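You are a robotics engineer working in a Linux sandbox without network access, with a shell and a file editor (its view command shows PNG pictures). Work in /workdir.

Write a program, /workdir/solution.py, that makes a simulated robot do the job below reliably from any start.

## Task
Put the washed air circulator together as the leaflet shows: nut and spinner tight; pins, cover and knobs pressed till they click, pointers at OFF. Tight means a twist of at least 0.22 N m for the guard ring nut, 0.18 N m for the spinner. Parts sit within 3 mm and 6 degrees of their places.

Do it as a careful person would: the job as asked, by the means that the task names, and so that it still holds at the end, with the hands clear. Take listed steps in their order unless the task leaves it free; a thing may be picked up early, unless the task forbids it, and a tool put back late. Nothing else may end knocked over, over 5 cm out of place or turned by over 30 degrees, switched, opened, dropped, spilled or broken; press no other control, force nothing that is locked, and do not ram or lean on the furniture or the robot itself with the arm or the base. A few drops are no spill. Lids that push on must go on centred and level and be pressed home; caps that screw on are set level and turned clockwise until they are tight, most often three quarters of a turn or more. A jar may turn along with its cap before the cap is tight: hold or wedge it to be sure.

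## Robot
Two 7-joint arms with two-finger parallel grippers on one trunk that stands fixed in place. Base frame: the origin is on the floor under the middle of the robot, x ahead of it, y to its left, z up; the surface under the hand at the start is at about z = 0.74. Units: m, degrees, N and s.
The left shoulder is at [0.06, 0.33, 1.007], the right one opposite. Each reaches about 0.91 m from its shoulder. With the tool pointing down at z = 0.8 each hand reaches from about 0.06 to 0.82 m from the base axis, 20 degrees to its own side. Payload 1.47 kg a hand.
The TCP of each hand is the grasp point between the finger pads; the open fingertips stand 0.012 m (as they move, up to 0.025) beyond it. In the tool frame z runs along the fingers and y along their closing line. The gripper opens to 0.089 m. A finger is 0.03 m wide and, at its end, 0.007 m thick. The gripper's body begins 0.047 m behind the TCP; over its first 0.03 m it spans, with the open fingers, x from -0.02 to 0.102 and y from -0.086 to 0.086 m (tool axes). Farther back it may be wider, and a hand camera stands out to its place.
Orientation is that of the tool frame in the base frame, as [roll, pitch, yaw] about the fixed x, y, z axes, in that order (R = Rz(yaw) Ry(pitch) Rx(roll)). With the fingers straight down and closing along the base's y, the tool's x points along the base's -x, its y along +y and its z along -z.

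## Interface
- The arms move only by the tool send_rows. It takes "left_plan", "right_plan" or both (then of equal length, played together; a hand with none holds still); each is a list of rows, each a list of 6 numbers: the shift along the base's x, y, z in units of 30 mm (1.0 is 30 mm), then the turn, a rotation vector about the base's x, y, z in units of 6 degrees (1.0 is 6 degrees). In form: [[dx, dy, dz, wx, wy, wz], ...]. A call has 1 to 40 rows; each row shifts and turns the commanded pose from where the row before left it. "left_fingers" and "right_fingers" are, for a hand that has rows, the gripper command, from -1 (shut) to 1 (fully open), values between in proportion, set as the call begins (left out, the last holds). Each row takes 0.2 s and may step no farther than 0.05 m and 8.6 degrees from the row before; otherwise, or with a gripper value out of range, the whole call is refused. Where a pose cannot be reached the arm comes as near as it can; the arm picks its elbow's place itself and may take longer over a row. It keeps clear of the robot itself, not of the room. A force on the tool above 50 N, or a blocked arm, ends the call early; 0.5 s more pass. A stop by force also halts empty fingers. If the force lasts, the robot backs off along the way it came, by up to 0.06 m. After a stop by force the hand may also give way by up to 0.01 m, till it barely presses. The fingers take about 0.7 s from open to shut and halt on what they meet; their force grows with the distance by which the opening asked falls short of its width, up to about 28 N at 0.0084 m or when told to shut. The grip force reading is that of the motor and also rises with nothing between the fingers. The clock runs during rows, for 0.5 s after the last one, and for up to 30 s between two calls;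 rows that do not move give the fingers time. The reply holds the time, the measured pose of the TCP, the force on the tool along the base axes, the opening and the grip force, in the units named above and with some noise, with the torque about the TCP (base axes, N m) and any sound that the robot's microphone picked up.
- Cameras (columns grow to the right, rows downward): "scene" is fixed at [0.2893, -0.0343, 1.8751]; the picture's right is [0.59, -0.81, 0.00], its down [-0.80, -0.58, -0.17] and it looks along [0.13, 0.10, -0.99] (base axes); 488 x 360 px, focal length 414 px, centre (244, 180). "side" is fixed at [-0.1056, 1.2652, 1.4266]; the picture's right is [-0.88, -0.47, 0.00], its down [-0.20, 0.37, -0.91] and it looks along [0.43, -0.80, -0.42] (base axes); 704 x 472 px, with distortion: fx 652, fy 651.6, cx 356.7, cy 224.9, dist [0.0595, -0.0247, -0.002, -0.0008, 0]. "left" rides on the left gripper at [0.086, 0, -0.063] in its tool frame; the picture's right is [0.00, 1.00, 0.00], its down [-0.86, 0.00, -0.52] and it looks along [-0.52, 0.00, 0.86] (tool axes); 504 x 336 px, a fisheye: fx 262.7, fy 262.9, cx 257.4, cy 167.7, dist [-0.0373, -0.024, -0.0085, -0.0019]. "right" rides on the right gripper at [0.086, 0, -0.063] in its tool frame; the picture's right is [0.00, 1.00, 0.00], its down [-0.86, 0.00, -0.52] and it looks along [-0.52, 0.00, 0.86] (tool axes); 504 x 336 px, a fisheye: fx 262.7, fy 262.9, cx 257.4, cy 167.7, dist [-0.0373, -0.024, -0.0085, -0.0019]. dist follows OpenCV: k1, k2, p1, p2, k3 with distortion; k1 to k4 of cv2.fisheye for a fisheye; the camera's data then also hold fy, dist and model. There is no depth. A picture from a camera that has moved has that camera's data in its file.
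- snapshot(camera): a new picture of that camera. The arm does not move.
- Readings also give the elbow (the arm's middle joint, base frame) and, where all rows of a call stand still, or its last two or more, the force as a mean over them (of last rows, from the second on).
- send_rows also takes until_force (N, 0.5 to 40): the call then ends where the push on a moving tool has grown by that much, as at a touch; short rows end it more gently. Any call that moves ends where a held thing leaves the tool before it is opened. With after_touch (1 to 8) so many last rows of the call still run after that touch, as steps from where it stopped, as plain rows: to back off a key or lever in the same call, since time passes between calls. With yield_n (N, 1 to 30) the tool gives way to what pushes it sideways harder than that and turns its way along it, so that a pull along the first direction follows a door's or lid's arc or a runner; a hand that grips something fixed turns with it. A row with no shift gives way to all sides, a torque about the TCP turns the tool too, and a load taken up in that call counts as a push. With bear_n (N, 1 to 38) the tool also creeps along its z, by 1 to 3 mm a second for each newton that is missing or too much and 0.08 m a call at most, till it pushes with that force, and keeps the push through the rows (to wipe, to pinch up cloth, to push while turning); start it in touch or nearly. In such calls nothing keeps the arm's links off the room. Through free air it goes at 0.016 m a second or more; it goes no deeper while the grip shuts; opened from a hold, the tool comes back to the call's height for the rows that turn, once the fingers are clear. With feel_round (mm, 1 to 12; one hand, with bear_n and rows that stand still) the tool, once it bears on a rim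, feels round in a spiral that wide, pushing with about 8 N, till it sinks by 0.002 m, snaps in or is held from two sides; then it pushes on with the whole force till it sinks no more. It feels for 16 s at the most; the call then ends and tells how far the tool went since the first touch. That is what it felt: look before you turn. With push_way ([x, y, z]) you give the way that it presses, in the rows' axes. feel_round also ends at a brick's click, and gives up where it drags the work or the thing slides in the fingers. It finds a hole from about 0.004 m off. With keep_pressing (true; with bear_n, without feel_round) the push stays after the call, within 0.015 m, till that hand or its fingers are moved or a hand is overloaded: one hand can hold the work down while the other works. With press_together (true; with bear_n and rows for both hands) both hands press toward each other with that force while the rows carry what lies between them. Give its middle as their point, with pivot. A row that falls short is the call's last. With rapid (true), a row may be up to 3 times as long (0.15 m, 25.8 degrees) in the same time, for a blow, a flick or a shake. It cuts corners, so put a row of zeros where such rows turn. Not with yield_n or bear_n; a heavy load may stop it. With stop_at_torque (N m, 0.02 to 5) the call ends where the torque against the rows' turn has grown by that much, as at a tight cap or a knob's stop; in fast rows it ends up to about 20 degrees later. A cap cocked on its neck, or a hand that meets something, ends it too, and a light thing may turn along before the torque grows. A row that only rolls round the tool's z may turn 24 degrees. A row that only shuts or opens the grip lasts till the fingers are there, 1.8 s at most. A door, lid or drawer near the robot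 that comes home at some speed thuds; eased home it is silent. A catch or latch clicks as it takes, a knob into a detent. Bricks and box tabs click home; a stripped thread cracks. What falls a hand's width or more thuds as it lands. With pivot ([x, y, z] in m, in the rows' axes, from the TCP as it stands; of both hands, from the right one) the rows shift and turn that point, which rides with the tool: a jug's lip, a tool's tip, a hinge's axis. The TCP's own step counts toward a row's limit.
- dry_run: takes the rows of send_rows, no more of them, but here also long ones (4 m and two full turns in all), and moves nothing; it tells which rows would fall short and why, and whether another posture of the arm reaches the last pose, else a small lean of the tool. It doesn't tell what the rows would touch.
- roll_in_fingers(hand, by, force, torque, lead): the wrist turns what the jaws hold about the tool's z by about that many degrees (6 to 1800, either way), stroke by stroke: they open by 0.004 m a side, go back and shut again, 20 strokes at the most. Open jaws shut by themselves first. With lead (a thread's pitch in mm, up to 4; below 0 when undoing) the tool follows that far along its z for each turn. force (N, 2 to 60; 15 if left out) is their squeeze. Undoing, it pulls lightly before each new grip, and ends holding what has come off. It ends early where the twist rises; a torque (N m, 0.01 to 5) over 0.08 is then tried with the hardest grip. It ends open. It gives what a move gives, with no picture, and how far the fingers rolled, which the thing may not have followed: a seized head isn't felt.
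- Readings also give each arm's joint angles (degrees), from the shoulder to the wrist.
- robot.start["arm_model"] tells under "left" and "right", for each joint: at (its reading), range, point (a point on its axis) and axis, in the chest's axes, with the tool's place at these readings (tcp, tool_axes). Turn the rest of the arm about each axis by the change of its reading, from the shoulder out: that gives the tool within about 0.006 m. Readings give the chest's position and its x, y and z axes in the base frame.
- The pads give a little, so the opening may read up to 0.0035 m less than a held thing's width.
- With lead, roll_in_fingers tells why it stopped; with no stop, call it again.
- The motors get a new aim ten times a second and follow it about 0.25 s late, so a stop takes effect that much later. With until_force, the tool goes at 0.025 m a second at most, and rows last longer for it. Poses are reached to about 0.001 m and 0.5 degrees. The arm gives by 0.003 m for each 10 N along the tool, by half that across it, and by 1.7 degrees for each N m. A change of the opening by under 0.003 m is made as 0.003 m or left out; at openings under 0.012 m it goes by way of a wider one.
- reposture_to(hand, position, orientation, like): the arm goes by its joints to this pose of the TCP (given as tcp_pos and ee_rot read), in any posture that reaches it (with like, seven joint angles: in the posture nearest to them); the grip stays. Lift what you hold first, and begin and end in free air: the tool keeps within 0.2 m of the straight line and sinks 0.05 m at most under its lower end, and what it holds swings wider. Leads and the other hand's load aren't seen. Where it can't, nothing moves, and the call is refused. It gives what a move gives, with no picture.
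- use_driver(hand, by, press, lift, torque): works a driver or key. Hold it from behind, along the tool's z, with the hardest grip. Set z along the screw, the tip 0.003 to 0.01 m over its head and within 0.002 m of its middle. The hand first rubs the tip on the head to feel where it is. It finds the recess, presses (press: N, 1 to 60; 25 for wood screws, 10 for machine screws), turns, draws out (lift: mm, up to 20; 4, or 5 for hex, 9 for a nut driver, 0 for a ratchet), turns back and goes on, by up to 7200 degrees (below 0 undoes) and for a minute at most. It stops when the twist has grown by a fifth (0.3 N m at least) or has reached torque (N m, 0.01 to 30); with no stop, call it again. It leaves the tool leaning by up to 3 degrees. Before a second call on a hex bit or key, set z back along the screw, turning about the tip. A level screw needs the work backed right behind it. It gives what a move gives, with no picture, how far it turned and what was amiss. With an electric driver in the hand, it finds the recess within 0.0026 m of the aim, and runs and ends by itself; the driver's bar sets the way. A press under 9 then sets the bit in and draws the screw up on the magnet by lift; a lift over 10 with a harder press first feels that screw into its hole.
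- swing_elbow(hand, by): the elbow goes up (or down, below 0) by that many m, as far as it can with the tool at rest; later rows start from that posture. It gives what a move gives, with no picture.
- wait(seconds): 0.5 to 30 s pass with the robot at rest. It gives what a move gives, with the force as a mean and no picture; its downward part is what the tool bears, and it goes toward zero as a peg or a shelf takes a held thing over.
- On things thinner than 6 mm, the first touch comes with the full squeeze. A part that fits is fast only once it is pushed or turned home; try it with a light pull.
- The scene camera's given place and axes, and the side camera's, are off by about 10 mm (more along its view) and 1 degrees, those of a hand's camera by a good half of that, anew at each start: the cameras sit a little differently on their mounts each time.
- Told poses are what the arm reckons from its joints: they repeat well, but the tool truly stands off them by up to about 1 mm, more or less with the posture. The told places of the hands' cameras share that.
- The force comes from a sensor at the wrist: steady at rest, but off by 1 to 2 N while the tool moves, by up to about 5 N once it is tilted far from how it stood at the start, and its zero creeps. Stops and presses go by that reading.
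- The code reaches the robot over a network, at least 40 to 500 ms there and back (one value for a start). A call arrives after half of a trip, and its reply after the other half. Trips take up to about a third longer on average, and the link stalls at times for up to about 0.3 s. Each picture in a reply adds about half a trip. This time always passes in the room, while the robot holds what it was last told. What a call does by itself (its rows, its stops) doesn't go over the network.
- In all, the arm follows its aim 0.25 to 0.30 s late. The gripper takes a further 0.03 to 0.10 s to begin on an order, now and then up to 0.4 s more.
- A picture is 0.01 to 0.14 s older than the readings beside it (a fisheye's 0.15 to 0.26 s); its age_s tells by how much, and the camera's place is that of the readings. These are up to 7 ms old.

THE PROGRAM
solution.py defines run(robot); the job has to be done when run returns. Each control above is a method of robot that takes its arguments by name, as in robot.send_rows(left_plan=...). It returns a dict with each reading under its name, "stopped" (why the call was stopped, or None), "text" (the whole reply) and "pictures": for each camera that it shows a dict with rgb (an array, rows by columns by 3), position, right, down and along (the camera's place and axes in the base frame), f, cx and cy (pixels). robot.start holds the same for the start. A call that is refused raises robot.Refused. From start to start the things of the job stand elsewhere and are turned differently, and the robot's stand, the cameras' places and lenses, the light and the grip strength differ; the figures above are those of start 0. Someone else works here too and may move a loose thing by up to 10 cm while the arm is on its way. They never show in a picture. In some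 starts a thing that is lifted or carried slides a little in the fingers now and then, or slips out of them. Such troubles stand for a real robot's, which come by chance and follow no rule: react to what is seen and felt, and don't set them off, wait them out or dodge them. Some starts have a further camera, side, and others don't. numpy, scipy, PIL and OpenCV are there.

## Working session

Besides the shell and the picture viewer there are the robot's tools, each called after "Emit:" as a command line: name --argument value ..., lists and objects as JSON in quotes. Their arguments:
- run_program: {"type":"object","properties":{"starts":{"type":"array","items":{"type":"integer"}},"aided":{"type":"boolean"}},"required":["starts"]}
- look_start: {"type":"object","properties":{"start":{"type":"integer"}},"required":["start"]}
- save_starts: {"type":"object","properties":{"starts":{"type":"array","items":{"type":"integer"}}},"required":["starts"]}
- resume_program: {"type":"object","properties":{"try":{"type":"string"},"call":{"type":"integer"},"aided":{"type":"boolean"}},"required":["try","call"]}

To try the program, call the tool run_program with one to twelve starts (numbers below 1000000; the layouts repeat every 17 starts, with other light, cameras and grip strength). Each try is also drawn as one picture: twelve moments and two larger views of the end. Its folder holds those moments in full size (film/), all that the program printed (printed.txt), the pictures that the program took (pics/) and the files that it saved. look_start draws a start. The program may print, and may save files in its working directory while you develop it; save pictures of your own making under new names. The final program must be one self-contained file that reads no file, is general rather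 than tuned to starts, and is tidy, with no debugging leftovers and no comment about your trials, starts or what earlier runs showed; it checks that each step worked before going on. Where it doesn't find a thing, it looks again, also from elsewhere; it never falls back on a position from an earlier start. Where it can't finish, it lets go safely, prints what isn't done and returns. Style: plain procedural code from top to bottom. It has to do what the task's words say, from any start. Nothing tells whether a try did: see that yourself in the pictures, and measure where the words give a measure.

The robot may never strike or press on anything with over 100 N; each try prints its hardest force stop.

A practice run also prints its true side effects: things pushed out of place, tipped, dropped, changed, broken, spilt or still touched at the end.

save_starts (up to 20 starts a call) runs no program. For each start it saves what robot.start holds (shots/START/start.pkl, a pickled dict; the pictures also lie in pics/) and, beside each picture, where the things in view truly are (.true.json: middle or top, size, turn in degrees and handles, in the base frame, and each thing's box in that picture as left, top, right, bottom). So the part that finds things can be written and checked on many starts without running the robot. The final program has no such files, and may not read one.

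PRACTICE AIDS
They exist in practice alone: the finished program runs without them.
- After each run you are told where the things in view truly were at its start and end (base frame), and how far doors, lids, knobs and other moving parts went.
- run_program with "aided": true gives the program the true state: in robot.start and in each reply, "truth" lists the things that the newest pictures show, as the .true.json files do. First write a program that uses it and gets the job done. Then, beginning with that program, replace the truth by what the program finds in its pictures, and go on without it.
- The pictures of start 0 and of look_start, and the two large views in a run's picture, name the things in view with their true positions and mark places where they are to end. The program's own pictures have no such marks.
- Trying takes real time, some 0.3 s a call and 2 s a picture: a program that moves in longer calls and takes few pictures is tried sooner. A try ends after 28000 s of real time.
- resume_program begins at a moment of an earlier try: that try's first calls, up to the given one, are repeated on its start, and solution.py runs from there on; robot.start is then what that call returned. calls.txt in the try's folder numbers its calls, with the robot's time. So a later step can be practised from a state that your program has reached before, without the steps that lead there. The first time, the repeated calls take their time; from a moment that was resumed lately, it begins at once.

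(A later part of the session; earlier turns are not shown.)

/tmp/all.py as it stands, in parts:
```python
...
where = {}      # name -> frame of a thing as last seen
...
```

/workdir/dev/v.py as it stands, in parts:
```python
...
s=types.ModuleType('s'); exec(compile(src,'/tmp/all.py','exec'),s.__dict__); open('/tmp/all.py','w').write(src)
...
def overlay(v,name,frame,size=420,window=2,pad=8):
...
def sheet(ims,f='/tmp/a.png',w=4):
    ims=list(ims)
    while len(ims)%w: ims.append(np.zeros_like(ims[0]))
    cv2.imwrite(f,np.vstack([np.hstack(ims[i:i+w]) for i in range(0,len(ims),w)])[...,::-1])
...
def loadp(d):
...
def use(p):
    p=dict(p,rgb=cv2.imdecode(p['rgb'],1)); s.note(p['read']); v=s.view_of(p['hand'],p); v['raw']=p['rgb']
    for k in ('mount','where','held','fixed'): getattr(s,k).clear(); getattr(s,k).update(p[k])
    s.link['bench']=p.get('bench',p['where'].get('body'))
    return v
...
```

Emit:
run_program --starts '[39,51,52,53,55,57,58,59,61,63,65,82]' --aided true

```text
start 39: the program ran to its end; ended at 1989 s after 1332 calls; force stops 0; side effects: none; picture: runs/034_start39/film.png
truly, at the start (base frame, m): fan body middle [0.645, 0.14, 0.82], turned -90.0 degrees; rear guard middle [0.677, 0.487, 0.764], turned -90.0 degrees; fan impeller middle [0.569, 0.341, 0.757], turned -90.0 degrees; front guard middle [0.683, -0.203, 0.771], turned -90.0 degrees; guard ring nut middle [0.745, -0.03, 0.751], turned -90.0 degrees; spinner middle [0.67, -0.03, 0.753], turned -90.0 degrees; centre cover middle [0.586, -0.007, 0.753], turned -89.0 degrees; locking pin middle [0.558, -0.159, 0.751], turned 116.0 degrees; locking pin middle [0.523, -0.238, 0.751], turned 130.0 degrees; locking pin middle [0.554, -0.293, 0.751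], turned 15.0 degrees; control knob middle [0.527, -0.03, 0.752], turned -90.0 degrees; control knob middle [0.548, -0.115, 0.752], turned 25.0 degrees; guard tray middle [0.64, -0.145, 0.75], turned -90.0 degrees; blade tray middle [0.64, 0.425, 0.746], turned -90.0 degrees
truly, at the end (base frame, m): fan body middle [0.644, 0.139, 0.82], turned -91.0 degrees; rear guard middle [0.673, 0.138, 0.86], turned -91.0 degrees; fan impeller middle [0.673, 0.139, 0.877], turned -91.0 degrees; front guard middle [0.66, 0.139, 0.903], turned -91.0 degrees; guard ring nut middle [0.669, 0.139, 0.85], turned -80.0 degrees; spinner middle [0.669, 0.139, 0.899], turned -110.0 degrees; centre cover middle [0.669, 0.139, 0.932], turned -17.0 degrees; locking pin middle [0.571, 0.139, 0.886], turned 58.0 degrees; locking pin middle [0.719, 0.223, 0.886], turned 96.0 degrees; locking pin middle [0.718, 0.053, 0.885], turned -35.0 degrees; control knob middle [0.565, 0.185, 0.775], turned -95.0 degrees; control knob middle [0.564, 0.095, 0.775], turned -91.0 degrees; blade tray middle [0.64, 0.425, 0.746], turned -90.0 degrees
truly, parts that move: socket bar switch turns from -6 (shut) to 6 (open) degrees: -6 at the start, -6 to -6 on the way, -6 at the end
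Setback: the right arm was stopped on its way: stopped (right hand): the arm was blocked; the commanded pose is now the measured one
Setback: the right arm was stopped on its way: stopped (right hand): the arm was blocked; the commanded pose is now the measured one
Setback: the fingers met something beside the pin
Setback: the fingers met something beside the pin
Setback: the fingers met something beside the pin
Setback: the fingers met something beside the pin
Setback: the fingers met something beside the pin
Setback: the fingers met something beside the pin
Setback: the fingers met something beside the pin
The air circulator is put together.

start 51: the program ran to its end; ended at 1835 s after 1295 calls; force stops 0; side effects: none; picture: runs/034_start51/film.png
truly, at the start (base frame, m): fan body middle [0.445, 0.14, 0.82], turned -90.0 degrees; rear guard middle [0.477, 0.487, 0.764], turned -90.0 degrees; fan impeller middle [0.369, 0.341, 0.757], turned -90.0 degrees; front guard middle [0.483, -0.203, 0.771], turned -90.0 degrees; guard ring nut middle [0.545, -0.03, 0.751], turned -90.0 degrees; spinner middle [0.463, -0.045, 0.753], turned -95.0 degrees; centre cover middle [0.398, -0.03, 0.753], turned -90.0 degrees; locking pin middle [0.293, -0.158, 0.753], turned 59.0 degrees; locking pin middle [0.322, -0.234, 0.751], turned -13.0 degrees; locking pin middle [0.342, -0.276, 0.751], turned -55.0 degrees; control knob middle [0.346, 0.0, 0.752], turned -90.0 degrees; control knob middle [0.312, -0.109, 0.752], turned -136.0 degrees; guard tray middle [0.44, -0.145, 0.75], turned -90.0 degrees; fan leaflet middle [0.705, -0.01, 0.873], turned -90.0 degrees
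truly, at the end (base frame, m): fan body middle [0.445, 0.139, 0.82], turned -90.0 degrees; rear guard middle [0.474, 0.139, 0.86], turned -90.0 degrees; fan impeller middle [0.468, 0.137, 0.877], turned 125.0 degrees; front guard middle [0.461, 0.139, 0.903], turned -90.0 degrees; guard ring nut middle [0.47, 0.139, 0.85], turned -94.0 degrees; spinner middle [0.47, 0.139, 0.899], turned -132.0 degrees; centre cover middle [0.47, 0.139, 0.932], turned -60.0 degrees; locking pin middle [0.519, 0.224, 0.885], turned 21.0 degrees; locking pin middle [0.519, 0.054, 0.885], turned -159.0 degrees; locking pin middle [0.372, 0.139, 0.886], turned 148.0 degrees; control knob middle [0.366, 0.185, 0.775], turned -91.0 degrees; control knob middle [0.365, 0.095, 0.775], turned -90.0 degrees; blade tray middle [0.44, 0.425, 0.746], turned -90.0 degrees; guard tray middle [0.442, -0.144, 0.75], turned -90.0 degrees
truly, parts that move: socket bar switch turns from -6 (shut) to 6 (open) degrees: -6 at the start, -6 to -6 on the way, -6 at the end
Setback: the nut is not where it was
Setback: the left arm was stopped on its way: stopped in row 6 (left hand): the held thing left the tool; the commanded pose is now the measured one
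The air circulator is put together.

start 52: the program ran to its end; ended at 1749 s after 1100 calls; force stops 0; side effects: none; picture: runs/034_start52/film.png
truly, at the start (base frame, m): fan body middle [0.595, 0.09, 0.82], turned -90.0 degrees; rear guard middle [0.612, 0.436, 0.764], turned -90.0 degrees; fan impeller middle [0.505, 0.29, 0.757], turned -90.0 degrees; front guard middle [0.633, -0.253, 0.771], turned -90.0 degrees; guard ring nut middle [0.695, -0.08, 0.751], turned -90.0 degrees; spinner middle [0.607, -0.1, 0.753], turned 174.0 degrees; centre cover middle [0.538, -0.058, 0.753], turned -173.0 degrees; locking pin middle [0.47, -0.215, 0.76], turned -90.0 degrees; locking pin middle [0.451, -0.287, 0.751], turned -30.0 degrees; locking pin middle [0.501, -0.327, 0.751], turned -71.0 degrees; control knob middle [0.438, 0.007, 0.748], turned -78.0 degrees; control knob middle [0.477, -0.145, 0.752], turned -90.0 degrees; guard tray middle [0.59, -0.195, 0.75], turned -90.0 degrees; blade tray middle [0.575, 0.374, 0.746], turned -90.0 degrees
truly, at the end (base frame, m): fan body middle [0.595, 0.091, 0.82], turned -90.0 degrees; rear guard middle [0.625, 0.091, 0.86], turned -90.0 degrees; fan impeller middle [0.62, 0.094, 0.877], turned -14.0 degrees; front guard middle [0.611, 0.091, 0.903], turned -90.0 degrees; guard ring nut middle [0.62, 0.091, 0.85], turned -109.0 degrees; spinner middle [0.62, 0.091, 0.899], turned -162.0 degrees; centre cover middle [0.62, 0.091, 0.932], turned -173.0 degrees; locking pin middle [0.522, 0.091, 0.886], turned -120.0 degrees; locking pin middle [0.67, 0.175, 0.886], turned 95.0 degrees; locking pin middle [0.669, 0.006, 0.886], turned 39.0 degrees; control knob middle [0.515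, 0.136, 0.775], turned -90.0 degrees; control knob middle [0.515, 0.046, 0.775], turned -93.0 degrees; blade tray middle [0.575, 0.374, 0.746], turned -90.0 degrees
truly, parts that move: socket bar switch turns from -6 (shut) to 6 (open) degrees: -6 at the start, -6 to -6 on the way, -6 at the end
Setback: the fingers did not close on the cover
The air circulator is put together.

start 53: the program ran to its end; ended at 1935 s after 1154 calls; force stops 0; side effects: none; picture: runs/034_start53/film.png
truly, at the start (base frame, m): fan body middle [0.595, 0.09, 0.82], turned -90.0 degrees; rear guard middle [0.627, 0.437, 0.764], turned -90.0 degrees; fan impeller middle [0.519, 0.291, 0.757], turned -90.0 degrees; front guard middle [0.633, -0.253, 0.771], turned -90.0 degrees; guard ring nut middle [0.695, -0.08, 0.751], turned -90.0 degrees; spinner middle [0.437, 0.033, 0.749], turned -177.0 degrees; centre cover middle [0.548, -0.08, 0.753], turned -90.0 degrees; locking pin middle [0.456, -0.199, 0.751], turned 177.0 degrees; locking pin middle [0.478, -0.288, 0.751], turned -33.0 degrees; locking pin middle [0.511, -0.32, 0.751], turned -107.0 degrees; control knob middle [0.477, -0.058, 0.752], turned 134.0 degrees; control knob middle [0.462, -0.149, 0.752], turned 11.0 degrees; guard tray middle [0.59, -0.195, 0.75], turned -90.0 degrees
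truly, at the end (base frame, m): fan body middle [0.595, 0.089, 0.82], turned -89.0 degrees; rear guard middle [0.624, 0.09, 0.86], turned -89.0 degrees; fan impeller middle [0.619, 0.092, 0.877], turned 16.0 degrees; front guard middle [0.611, 0.091, 0.903], turned -89.0 degrees; guard ring nut middle [0.62, 0.09, 0.85], turned -122.0 degrees; spinner middle [0.62, 0.09, 0.899], turned -77.0 degrees; centre cover middle [0.62, 0.091, 0.932], turned -91.0 degrees; locking pin middle [0.668, 0.176, 0.886], turned 132.0 degrees; locking pin middle [0.67, 0.006, 0.885], turned 34.0 degrees; locking pin middle [0.522, 0.089, 0.886], turned -27.0 degrees; control knob middle [0.515, 0.043, 0.775], turned -89.0 degrees; control knob middle [0.514, 0.133, 0.775], turned -89.0 degrees; blade tray middle [0.59, 0.375, 0.746], turned -90.0 degrees
truly, parts that move: socket bar switch turns from -6 (shut) to 6 (open) degrees: -6 at the start, -6 to -6 on the way, -6 at the end
The air circulator is put together.

start 55: the program ran to its end; ended at 1917 s after 1184 calls; force stops 0; side effects: none; picture: runs/034_start55/film.png
truly, at the start (base frame, m): fan body middle [0.595, 0.09, 0.82], turned -90.0 degrees; rear guard middle [0.627, 0.437, 0.764], turned -90.0 degrees; fan impeller middle [0.519, 0.291, 0.757], turned -90.0 degrees; front guard middle [0.633, -0.253, 0.771], turned -90.0 degrees; guard ring nut middle [0.695, -0.08, 0.751], turned -90.0 degrees; spinner middle [0.536, -0.113, 0.753], turned -105.0 degrees; centre cover middle [0.54, -0.047, 0.754], turned -122.0 degrees; locking pin middle [0.504, -0.191, 0.751], turned -34.0 degrees; locking pin middle [0.498, -0.245, 0.751], turned -47.0 degrees; locking pin middle [0.526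, -0.366, 0.752], turned -103.0 degrees; control knob middle [0.455, -0.05, 0.752], turned 57.0 degrees; control knob middle [0.453, -0.132, 0.752], turned -99.0 degrees; guard tray middle [0.59, -0.195, 0.75], turned -90.0 degrees
truly, at the end (base frame, m): fan body middle [0.594, 0.091, 0.82], turned -91.0 degrees; rear guard middle [0.624, 0.09, 0.86], turned -91.0 degrees; fan impeller middle [0.619, 0.093, 0.877], turned 14.0 degrees; front guard middle [0.61, 0.09, 0.903], turned -91.0 degrees; guard ring nut middle [0.619, 0.09, 0.85], turned -79.0 degrees; spinner middle [0.619, 0.09, 0.899], turned -111.0 degrees; centre cover middle [0.619, 0.09, 0.932], turned -63.0 degrees; locking pin middle [0.667, 0.004, 0.886], turned 19.0 degrees; locking pin middle [0.522, 0.091, 0.885], turned -5.0 degrees; locking pin middle [0.67, 0.174, 0.885], turned -74.0 degrees; control knob middle [0.513, 0.047, 0.775], turned -91.0 degrees; control knob middle [0.515, 0.137, 0.775], turned -90.0 degrees; blade tray middle [0.59, 0.375, 0.746], turned -90.0 degrees
truly, parts that move: socket bar switch turns from -6 (shut) to 6 (open) degrees: -6 at the start, -6 to -6 on the way, -6 at the end
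The air circulator is put together.

start 57: the program ran to its end; ended at 2087 s after 1221 calls; force stops 0; side effects: none; picture: runs/034_start57/film.png
truly, at the start (base frame, m): fan body middle [0.635, 0.153, 0.82], turned -91.0 degrees; rear guard middle [0.677, 0.487, 0.764], turned -90.0 degrees; fan impeller middle [0.569, 0.341, 0.757], turned -90.0 degrees; front guard middle [0.669, -0.19, 0.771], turned -91.0 degrees; guard ring nut middle [0.733, -0.018, 0.751], turned -91.0 degrees; spinner middle [0.674, -0.005, 0.753], turned -18.0 degrees; centre cover middle [0.59, -0.039, 0.753], turned 37.0 degrees; locking pin middle [0.539, -0.133, 0.751], turned 144.0 degrees; locking pin middle [0.547, -0.202, 0.751], turned 105.0 degrees; locking pin middle [0.531, -0.331, 0.747], turned -6.0 degrees; control knob middle [0.514, 0.0, 0.752], turned -108.0 degrees; control knob middle [0.514, -0.081, 0.752], turned -91.0 degrees; guard tray middle [0.627, -0.132, 0.75], turned -91.0 degrees
truly, at the end (base frame, m): fan body middle [0.635, 0.153, 0.82], turned -91.0 degrees; rear guard middle [0.665, 0.152, 0.86], turned -92.0 degrees; fan impeller middle [0.663, 0.152, 0.877], turned -91.0 degrees; front guard middle [0.651, 0.153, 0.903], turned -92.0 degrees; guard ring nut middle [0.66, 0.152, 0.85], turned -80.0 degrees; spinner middle [0.66, 0.152, 0.899], turned 21.0 degrees; centre cover middle [0.66, 0.152, 0.932], turned 51.0 degrees; locking pin middle [0.713, 0.236, 0.886], turned 86.0 degrees; locking pin middle [0.707, 0.066, 0.886], turned 56.0 degrees; locking pin middle [0.563, 0.156, 0.885], turned 107.0 degrees; control knob middle [0.556, 0.199, 0.775], turned -90.0 degrees; control knob middle [0.554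, 0.109, 0.775], turned -91.0 degrees; blade tray middle [0.64, 0.425, 0.746], turned -90.0 degrees
truly, parts that move: socket bar switch turns from -6 (shut) to 6 (open) degrees: -6 at the start, -6 to -6 on the way, -6 at the end
Setback: the right arm was stopped on its way: stopped in row 4 (right hand): the held thing left the tool; the commanded pose is now the measured one
The air circulator is put together.

start 58: the program ran to its end; ended at 1709 s after 1234 calls; force stops 0; side effects: none; picture: runs/034_start58/film.png
truly, at the start (base frame, m): fan body middle [0.588, 0.091, 0.82], turned -90.0 degrees; rear guard middle [0.627, 0.437, 0.764], turned -90.0 degrees; fan impeller middle [0.519, 0.291, 0.757], turned -90.0 degrees; front guard middle [0.624, -0.252, 0.771], turned -90.0 degrees; guard ring nut middle [0.687, -0.079, 0.751], turned -90.0 degrees; spinner middle [0.612, -0.079, 0.753], turned -90.0 degrees; centre cover middle [0.523, -0.098, 0.753], turned -103.0 degrees; locking pin middle [0.442, -0.223, 0.751], turned 81.0 degrees; locking pin middle [0.444, -0.268, 0.751], turned 106.0 degrees; locking pin middle [0.49, -0.294, 0.751], turned 9.0 degrees; control knob middle [0.459, -0.061, 0.752], turned -163.0 degrees; control knob middle [0.469, -0.143, 0.752], turned -90.0 degrees; guard tray middle [0.581, -0.193, 0.75], turned -90.0 degrees
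truly, at the end (base frame, m): fan body middle [0.589, 0.092, 0.82], turned -90.0 degrees; rear guard middle [0.617, 0.091, 0.86], turned -90.0 degrees; fan impeller middle [0.617, 0.092, 0.877], turned -90.0 degrees; front guard middle [0.604, 0.092, 0.903], turned -91.0 degrees; guard ring nut middle [0.614, 0.092, 0.85], turned -95.0 degrees; spinner middle [0.614, 0.092, 0.899], turned -64.0 degrees; centre cover middle [0.613, 0.092, 0.932], turned -100.0 degrees; locking pin middle [0.662, 0.006, 0.885], turned 57.0 degrees; locking pin middle [0.663, 0.176, 0.886], turned 107.0 degrees; locking pin middle [0.515, 0.092, 0.885], turned 69.0 degrees; control knob middle [0.508, 0.048, 0.775], turned -89.0 degrees; control knob middle [0.509, 0.138, 0.775], turned -93.0 degrees; blade tray middle [0.59, 0.375, 0.746], turned -90.0 degrees
truly, parts that move: socket bar switch turns from -6 (shut) to 6 (open) degrees: -6 at the start, -6 to -6 on the way, -6 at the end
The air circulator is put together.

start 59: the program ran to its end; ended at 1097 s after 648 calls; force stops 0; side effects: none; picture: runs/034_start59/film.png
truly, at the start (base frame, m): fan body middle [0.445, 0.14, 0.82], turned -90.0 degrees; rear guard middle [0.477, 0.487, 0.764], turned -90.0 degrees; fan impeller middle [0.369, 0.341, 0.757], turned -90.0 degrees; front guard middle [0.483, -0.203, 0.771], turned -90.0 degrees; guard ring nut middle [0.545, -0.03, 0.751], turned -90.0 degrees; spinner middle [0.431, -0.058, 0.753], turned 79.0 degrees; centre cover middle [0.378, -0.01, 0.753], turned -91.0 degrees; locking pin middle [0.291, -0.131, 0.754], turned -2.0 degrees; locking pin middle [0.346, -0.206, 0.751], turned -115.0 degrees; locking pin middle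 [0.326, -0.286, 0.751], turned 6.0 degrees; control knob middle [0.297, 0.056, 0.748], turned 74.0 degrees; control knob middle [0.327, -0.095, 0.752], turned -90.0 degrees; guard tray middle [0.44, -0.145, 0.75], turned -90.0 degrees; blade tray middle [0.44, 0.425, 0.746], turned -90.0 degrees; fan leaflet middle [0.705, -0.01, 0.873], turned -90.0 degrees
truly, at the end (base frame, m): fan body middle [0.445, 0.14, 0.82], turned -90.0 degrees; rear guard middle [0.474, 0.139, 0.86], turned -90.0 degrees; fan impeller middle [0.475, 0.441, 0.757], turned 6.0 degrees; front guard middle [0.483, -0.203, 0.771], turned -90.0 degrees; guard ring nut middle [0.47, 0.14, 0.85], turned -124.0 degrees; spinner middle [0.431, -0.058, 0.753], turned 79.0 degrees; centre cover middle [0.378, -0.01, 0.753], turned -92.0 degrees; locking pin middle [0.291, -0.131, 0.754], turned 0.0 degrees; locking pin middle [0.344, -0.205, 0.751], turned 159.0 degrees; locking pin middle [0.326, -0.284, 0.751], turned 91.0 degrees; control knob middle [0.365, 0.185, 0.775], turned -91.0 degrees; control knob middle [0.365, 0.095, 0.775], turned -90.0 degrees; blade tray middle [0.44, 0.425, 0.746], turned -90.0 degrees; guard tray middle [0.44, -0.145, 0.75], turned -90.0 degrees
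truly, parts that move: socket bar switch turns from -6 (shut) to 6 (open) degrees: -6 at the start, -6 to -6 on the way, -6 at the end
Setback: the left arm was stopped on its way: stopped in row 7 (left hand): the held thing left the tool; the commanded pose is now the measured one
Setback: the fingers met something beside the impeller
Setback: the fingers met something beside the impeller
Setback: the fingers met something beside the impeller
Setback: the fingers met something beside the impeller
Setback: the fingers met something beside the impeller
Setback: the fingers met something beside the impeller
Setback: the fingers met something beside the impeller
Setback: the fingers met something beside the impeller
Setback: the fingers met something beside the impeller
Setback: the fingers met something beside the impeller
Setback: the fingers met something beside the impeller
Not done: impeller, spinner, front guard, pin 1, pin 2, pin 3, cover

start 61: the program ran to its end; ended at 1729 s after 1171 calls; force stops 0; side effects: none; picture: runs/034_start61/film.png
truly, at the start (base frame, m): fan body middle [0.545, 0.14, 0.82], turned -90.0 degrees; rear guard middle [0.577, 0.487, 0.764], turned -90.0 degrees; fan impeller middle [0.469, 0.341, 0.757], turned -90.0 degrees; front guard middle [0.583, -0.203, 0.771], turned -90.0 degrees; guard ring nut middle [0.645, -0.03, 0.751], turned -90.0 degrees; spinner middle [0.586, -0.073, 0.753], turned -111.0 degrees; centre cover middle [0.518, -0.054, 0.753], turned 60.0 degrees; locking pin middle [0.437, -0.173, 0.751], turned -125.0 degrees; locking pin middle [0.451, -0.206, 0.751], turned -22.0 degrees; locking pin middle [0.387, -0.328, 0.747], turned -3.0 degrees; control knob middle [0.427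, -0.03, 0.752], turned -90.0 degrees; control knob middle [0.439, -0.116, 0.752], turned -148.0 degrees; guard tray middle [0.54, -0.145, 0.75], turned -90.0 degrees; blade tray middle [0.54, 0.425, 0.746], turned -90.0 degrees; fan leaflet middle [0.805, -0.01, 0.873], turned -90.0 degrees
truly, at the end (base frame, m): fan body middle [0.544, 0.14, 0.82], turned -90.0 degrees; rear guard middle [0.574, 0.139, 0.86], turned -90.0 degrees; fan impeller middle [0.57, 0.142, 0.877], turned -15.0 degrees; front guard middle [0.56, 0.139, 0.903], turned -90.0 degrees; guard ring nut middle [0.569, 0.14, 0.85], turned -78.0 degrees; spinner middle [0.569, 0.14, 0.899], turned -84.0 degrees; centre cover middle [0.569, 0.139, 0.932], turned 163.0 degrees; locking pin middle [0.619, 0.224, 0.886], turned 64.0 degrees; locking pin middle [0.472, 0.139, 0.886], turned 116.0 degrees; locking pin middle [0.619, 0.054, 0.885], turned -69.0 degrees; control knob middle [0.464, 0.184, 0.775], turned -90.0 degrees; control knob middle [0.464, 0.094, 0.775], turned -90.0 degrees; blade tray middle [0.54, 0.425, 0.746], turned -90.0 degrees; guard tray middle [0.539, -0.145, 0.75], turned -90.0 degrees
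truly, parts that move: socket bar switch turns from -6 (shut) to 6 (open) degrees: -6 at the start, -6 to -6 on the way, -6 at the end
The air circulator is put together.

start 63: the program ran to its end; ended at 1879 s after 1075 calls; force stops 0; side effects: none; picture: runs/034_start63/film.png
truly, at the start (base frame, m): fan body middle [0.645, 0.09, 0.82], turned -90.0 degrees; rear guard middle [0.677, 0.437, 0.764], turned -90.0 degrees; fan impeller middle [0.569, 0.291, 0.757], turned -90.0 degrees; front guard middle [0.683, -0.253, 0.771], turned -90.0 degrees; guard ring nut middle [0.745, -0.08, 0.751], turned -90.0 degrees; spinner middle [0.67, -0.08, 0.753], turned -90.0 degrees; centre cover middle [0.598, -0.08, 0.753], turned -90.0 degrees; locking pin middle [0.52, -0.215, 0.76], turned -90.0 degrees; locking pin middle [0.5, -0.255, 0.751], turned 77.0 degrees; locking pin middle [0.516, -0.374, 0.747], turned 165.0 degrees; control knob middle [0.527, -0.08, 0.752], turned -90.0 degrees; control knob middle [0.527, -0.145, 0.752], turned -90.0 degrees; blade tray middle [0.64, 0.375, 0.746], turned -90.0 degrees
truly, at the end (base frame, m): fan body middle [0.645, 0.09, 0.82], turned -91.0 degrees; rear guard middle [0.673, 0.089, 0.86], turned -91.0 degrees; fan impeller middle [0.673, 0.089, 0.877], turned -105.0 degrees; front guard middle [0.66, 0.09, 0.903], turned -91.0 degrees; guard ring nut middle [0.67, 0.09, 0.85], turned -95.0 degrees; spinner middle [0.67, 0.09, 0.899], turned -82.0 degrees; centre cover middle [0.669, 0.09, 0.932], turned -77.0 degrees; locking pin middle [0.571, 0.09, 0.885], turned -46.0 degrees; locking pin middle [0.719, 0.174, 0.886], turned -149.0 degrees; locking pin middle [0.717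, 0.004, 0.886], turned -17.0 degrees; control knob middle [0.564, 0.046, 0.775], turned -90.0 degrees; control knob middle [0.565, 0.136, 0.775], turned -89.0 degrees; blade tray middle [0.64, 0.375, 0.746], turned -90.0 degrees
truly, parts that move: socket bar switch turns from -6 (shut) to 6 (open) degrees: -6 at the start, -6 to -6 on the way, -6 at the end
Setback: the impeller is not where it was
The air circulator is put together.

start 65: the program ran to its end; ended at 2031 s after 1444 calls; force stops 0; side effects: none; picture: runs/034_start65/film.png
truly, at the start (base frame, m): fan body middle [0.695, 0.09, 0.82], turned -90.0 degrees; rear guard middle [0.727, 0.437, 0.764], turned -90.0 degrees; fan impeller middle [0.619, 0.291, 0.757], turned -90.0 degrees; front guard middle [0.733, -0.253, 0.771], turned -90.0 degrees; guard ring nut middle [0.795, -0.08, 0.751], turned -90.0 degrees; spinner middle [0.736, -0.092, 0.753], turned -4.0 degrees; centre cover middle [0.645, -0.057, 0.753], turned 52.0 degrees; locking pin middle [0.608, -0.222, 0.751], turned -41.0 degrees; locking pin middle [0.604, -0.259, 0.751], turned -62.0 degrees; locking pin middle [0.585, -0.293, 0.751], turned 112.0 degrees; control knob middle [0.549, -0.008, 0.748], turned -15.0 degrees; control knob middle [0.601, -0.163, 0.752], turned 35.0 degrees; guard tray middle [0.69, -0.195, 0.75], turned -90.0 degrees
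truly, at the end (base frame, m): fan body middle [0.695, 0.091, 0.82], turned -89.0 degrees; rear guard middle [0.725, 0.091, 0.86], turned -90.0 degrees; fan impeller middle [0.723, 0.091, 0.877], turned -104.0 degrees; front guard middle [0.711, 0.092, 0.903], turned -90.0 degrees; guard ring nut middle [0.72, 0.091, 0.85], turned -91.0 degrees; spinner middle [0.72, 0.091, 0.899], turned 10.0 degrees; centre cover middle [0.72, 0.092, 0.932], turned 125.0 degrees; locking pin middle [0.77, 0.006, 0.886], turned -89.0 degrees; locking pin middle [0.623, 0.091, 0.886], turned -138.0 degrees; locking pin middle [0.77, 0.176, 0.886], turned 143.0 degrees; control knob middle [0.614, 0.134, 0.775], turned -89.0 degrees; control knob middle [0.616, 0.044, 0.775], turned -92.0 degrees; blade tray middle [0.69, 0.375, 0.746], turned -90.0 degrees
truly, parts that move: socket bar switch turns from -6 (shut) to 6 (open) degrees: -6 at the start, -6 to -6 on the way, -6 at the end
Setback: the fingers did not close on the pin
Setback: the fingers met something beside the pin
Setback: the fingers met something beside the pin
Setback: the fingers met something beside the pin
The air circulator is put together.

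start 82: the program ran to its end; ended at 2145 s after 1208 calls; force stops 0; side effects: none; picture: runs/034_start82/film.png
truly, at the start (base frame, m): fan body middle [0.695, 0.09, 0.82], turned -90.0 degrees; rear guard middle [0.727, 0.437, 0.764], turned -90.0 degrees; fan impeller middle [0.619, 0.291, 0.757], turned -90.0 degrees; front guard middle [0.733, -0.253, 0.771], turned -90.0 degrees; guard ring nut middle [0.795, -0.08, 0.751], turned -90.0 degrees; spinner middle [0.736, -0.092, 0.753], turned -4.0 degrees; centre cover middle [0.645, -0.057, 0.753], turned 52.0 degrees; locking pin middle [0.608, -0.222, 0.751], turned -41.0 degrees; locking pin middle [0.604, -0.259, 0.751], turned -62.0 degrees; locking pin middle [0.585, -0.293, 0.751], turned 112.0 degrees; control knob middle [0.549, -0.008, 0.748], turned -15.0 degrees; control knob middle [0.601, -0.163, 0.752], turned 35.0 degrees
truly, at the end (base frame, m): fan body middle [0.697, 0.091, 0.82], turned -92.0 degrees; rear guard middle [0.727, 0.091, 0.86], turned -92.0 degrees; fan impeller middle [0.725, 0.089, 0.877], turned -107.0 degrees; front guard middle [0.713, 0.091, 0.903], turned -92.0 degrees; guard ring nut middle [0.722, 0.09, 0.85], turned -101.0 degrees; spinner middle [0.722, 0.09, 0.899], turned 7.0 degrees; centre cover middle [0.722, 0.091, 0.932], turned 123.0 degrees; locking pin middle [0.769, 0.004, 0.886], turned 50.0 degrees; locking pin middle [0.625, 0.094, 0.886], turned 34.0 degrees; locking pin middle [0.774, 0.174, 0.886], turned 66.0 degrees; control knob middle [0.616, 0.048, 0.775], turned -91.0 degrees; control knob middle [0.619, 0.138, 0.775], turned -94.0 degrees; blade tray middle [0.69, 0.375, 0.746], turned -90.0 degrees
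truly, parts that move: socket bar switch turns from -6 (shut) to 6 (open) degrees: -6 at the start, -6 to -6 on the way, -6 at the end
The air circulator is put together.
```

```bash
cd /workdir; for S in 51 57 59; do echo == $S; grep -B9 -m1 "! [a-z_]* Setback.*left the" runs/034_start$S/log.txt | head -9 | sed -e 's/  */ /g; s/ q3 .*ey [-0-9.]*//' | cut -c1-150; done; echo; grep -A45 -m1 "> recover" runs/034_start59/log.txt | grep -v -E "fit body|fit rim|repo|send l 2" | sed -e 's/  */ /g; s/ q3 .*ey [-0-9.]*//' | cut -c1-150 | head -14;  grep -B3 -m1 "! grasp" runs/034_start59/log.txt | sed -e 's/  */ /g; s/ q3 .*ey [-0-9.]*//' | cut -c1-150
```

```text
== 51
 670.2 #435 . send l 2 (0.3672 0.3402 0.7873 s-31 l-0) F [-0.1, 0.7, 0.6] Tz -0.01 o 0.0499 
 671.2 #436 . send l 2 (0.3669 0.3403 0.7849 s-31 l-0) F [0.1, 0.6, 0.5] Tz 0.0 o 0.0499 
 672.4 #437 . send l 1 {'left_fingers': -1.0} (0.3670 0.3403 0.7852 s-31 l-0) F [0.05, 0.61, 1.15] Tz 0.0 o 0.0379 
 672.4 #437 > regard left
 672.4 #438 fit impeller moved [-0.2 -0.5 0. ] share 0.74 err [ 1. -1.3 0. ] true [0.369, 0.341, 0.757] yaw -90.0/-90 tilt 0/0
 672.4 #438 in hand [ 0.2 0.7 41.2] err [ 1. -1.3 0. ] true [0.369, 0.341, 0.757] yaw -90.0/-90 tilt 0/0
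 674.3 #439 . send l 6 (0.3671 0.3399 0.8150 s-31 l-0) F [0.2, 0.7, -0.3] Tz -0.01 o 0.0379 
 674.3 #439 > insert left 0.037 0.002
 676.3 #440 . send l 8 (0.3666 0.3403 0.9343 s-31 l-0) F [0.1, 0.6, 0.2] Tz -0.01 o 0.0 stopped in row 6 (left hand): the held thing left the tool; th
== 57
1117.6 #602 . send r 2 (0.6757 -0.1911 0.8184 s14 l32) F [-0.1, 0.1, 0.6] Tz 0.01 o 0.0559 
1118.8 #603 . send r 2 (0.6755 -0.1911 0.8161 s14 l32) F [0.1, 0.2, 0.5] Tz 0.01 o 0.0559 
1120.6 #604 . send r 1 {'right_fingers': -1.0} (0.6755 -0.1912 0.8161 s14 l32) F [-0.18, 0.18, 0.63] Tz -0.01 o 0.0403 
1120.6 #604 > regard right
1120.6 #605 fit front guard moved [-0.2 0.2 1.3] share 0.78 err [ 0.4 -0.7 1.4] true [0.669, -0.19, 0.771] yaw -91.0/-91 tilt 0/1
1120.6 #605 in hand [-35.3 -0.2 61.5] err [ 0.4 -0.7 1.4] true [0.669, -0.19, 0.771] yaw -91.0/-91 tilt 0/1
1123.2 #606 . send r 6 (0.6756 -0.1917 0.8461 s14 l32) F [0.0, -0.2, -0.4] Tz 0.03 o 0.0403 
1123.2 #606 > insert right 0.005 0.002
1125.0 #607 . send r 8 (0.6753 -0.1912 0.9399 s14 l32) F [-0.2, -0.3, 0.8] Tz 0.04 o 0.0 stopped in row 4 (right hand): the held thing left the tool; 
== 59
 678.5 #387 . send l 2 (0.3658 0.3417 0.7870 s0 l-0) F [0.3, -0.1, -1.0] Tz 0.0 o 0.0499 
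 679.7 #388 . send l 2 (0.3656 0.3417 0.7851 s0 l-0) F [0.1, -0.1, -0.9] Tz 0.01 o 0.0499 
 681.4 #389 . send l 1 {'left_fingers': -1.0} (0.3658 0.3424 0.7848 s0 l0) F [0.06, -0.14, -0.79] Tz 0.0 o 0.0381 
 681.4 #389 > regard left
 681.4 #390 fit impeller moved [-0. 1. -0.] share 0.79 err [ 0.1 -0.1 -0. ] true [0.369, 0.343, 0.757] yaw -90.0/-90 tilt 0/0
 681.4 #390 in hand [-0. -0.7 40.8] err [ 0.1 -0.1 -0. ] true [0.369, 0.343, 0.757] yaw -90.0/-90 tilt 0/0
 683.6 #391 . send l 6 (0.3663 0.3425 0.8151 s-0 l0) F [-0.1, -0.1, -1.3] Tz 0.01 o 0.0381 
 683.6 #391 > insert left 0.037 0.002
 685.9 #392 . send l 8 (0.3658 0.3425 0.9712 s-0 l0) F [0.1, -0.3, -0.8] Tz 0.0 o 0.0 stopped in row 7 (left hand): the held thing left the tool; the 

 685.9 #392 > recover
 685.9 #392 > fit_impeller impeller
 685.9 #392 > find impeller
 685.9 #392 > survey right 0
 695.2 #398 . send r 2 (0.4067 -0.0245 0.9557 s41 l17) F [0.3, 0.0, 0.9] Tz 0.02 o 0.0883 
 698.1 #401 . send r 2 (0.4366 -0.2079 0.9518 s18 l9) F [0.1, -0.1, 0.8] Tz 0.0 o 0.0883 
 698.1 #402 fit tray moved [-0.5 0. 0. ] share 0.95 err [-0.4 0.2 0. ] true [0.44, -0.145, 0.75] yaw -90.0/-90 tilt 0/0
 698.1 #402 seen front guard(21,-344) cover(-93,-151) spinner(-40,-199) pin 1(-122,-333) pin 2(-159,-426) pin 3(-195,-272)
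 698.1 #402 > survey left 0
 708.1 #404 . send r 2 (0.2294 -0.3302 0.9998 s-0 l5) F [0.4, -0.3, 0.4] Tz 0.0 o 0.0883 
 712.6 #407 . send l 1 {'left_fingers': 1.0} (0.3813 0.4339 0.9545 s18 l25) F [0.13, -0.17, -0.79] Tz 0.02 o 0.0887 
 712.6 #408 fit tray moved [0. 0. 0.] share 0.98 err [-0.1 1.1 4. ] true [0.44, 0.425, 0.746] yaw -90.0/-90 tilt 0/0
 712.6 #408 seen front guard(21,-344) impeller(-0,305) cover(-93,-151) spinner(-40,-199) pin 1(-122,-333) pin 2(-159,-426) pin 3(-195,-272)
 712.6 #408 > install impeller 0.037
 737.4 #422 . send l 2 (0.4683 0.4454 0.7951 s75 l-0) F [0.2, -0.3, -0.8] Tz 0.01 o 0.0499 
 738.5 #423 . send l 2 (0.4688 0.4454 0.7910 s75 l-0) F [0.1, -0.2, -0.6] Tz 0.0 o 0.0499 
 739.7 #424 . send l 2 (0.4692 0.4455 0.7907 s75 l-0) F [-0.9, 0.4, 6.5] Tz 0.02 o 0.0505 
 739.7 #424 ! grasp Setback('the fingers met something beside the impeller')
```

```bash
cd /workdir/dev; cat > t69.py <<'EOF'
from v import *
P=loadp('34:59'); ks=sorted(P); 
hs=[k for k in ks if 'impeller' in P[k]['where'] and 'nut' in P[k]['fast']]
L=[int(l.split()[1][1:]) for l in open('/workdir/runs/034_start59/log.txt') if '> grasp left impeller' in l]
ims=[]
for c in L[:2]+L[-1:]:
    v=use(P[c]); ims.append(overlay(v,'impeller',s.where['impeller'],330,pad=90))
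    print([ (t['centre'],t['tilt']) for t in v['truth'] if 'impeller' in t['name']])
sheet(ims,w=3)
EOF
python t69.py
```

```text
[([0.369, 0.341, 0.757], 0)]
[([0.469, 0.442, 0.757], 180)]
[([0.473, 0.441, 0.757], 180)]
```

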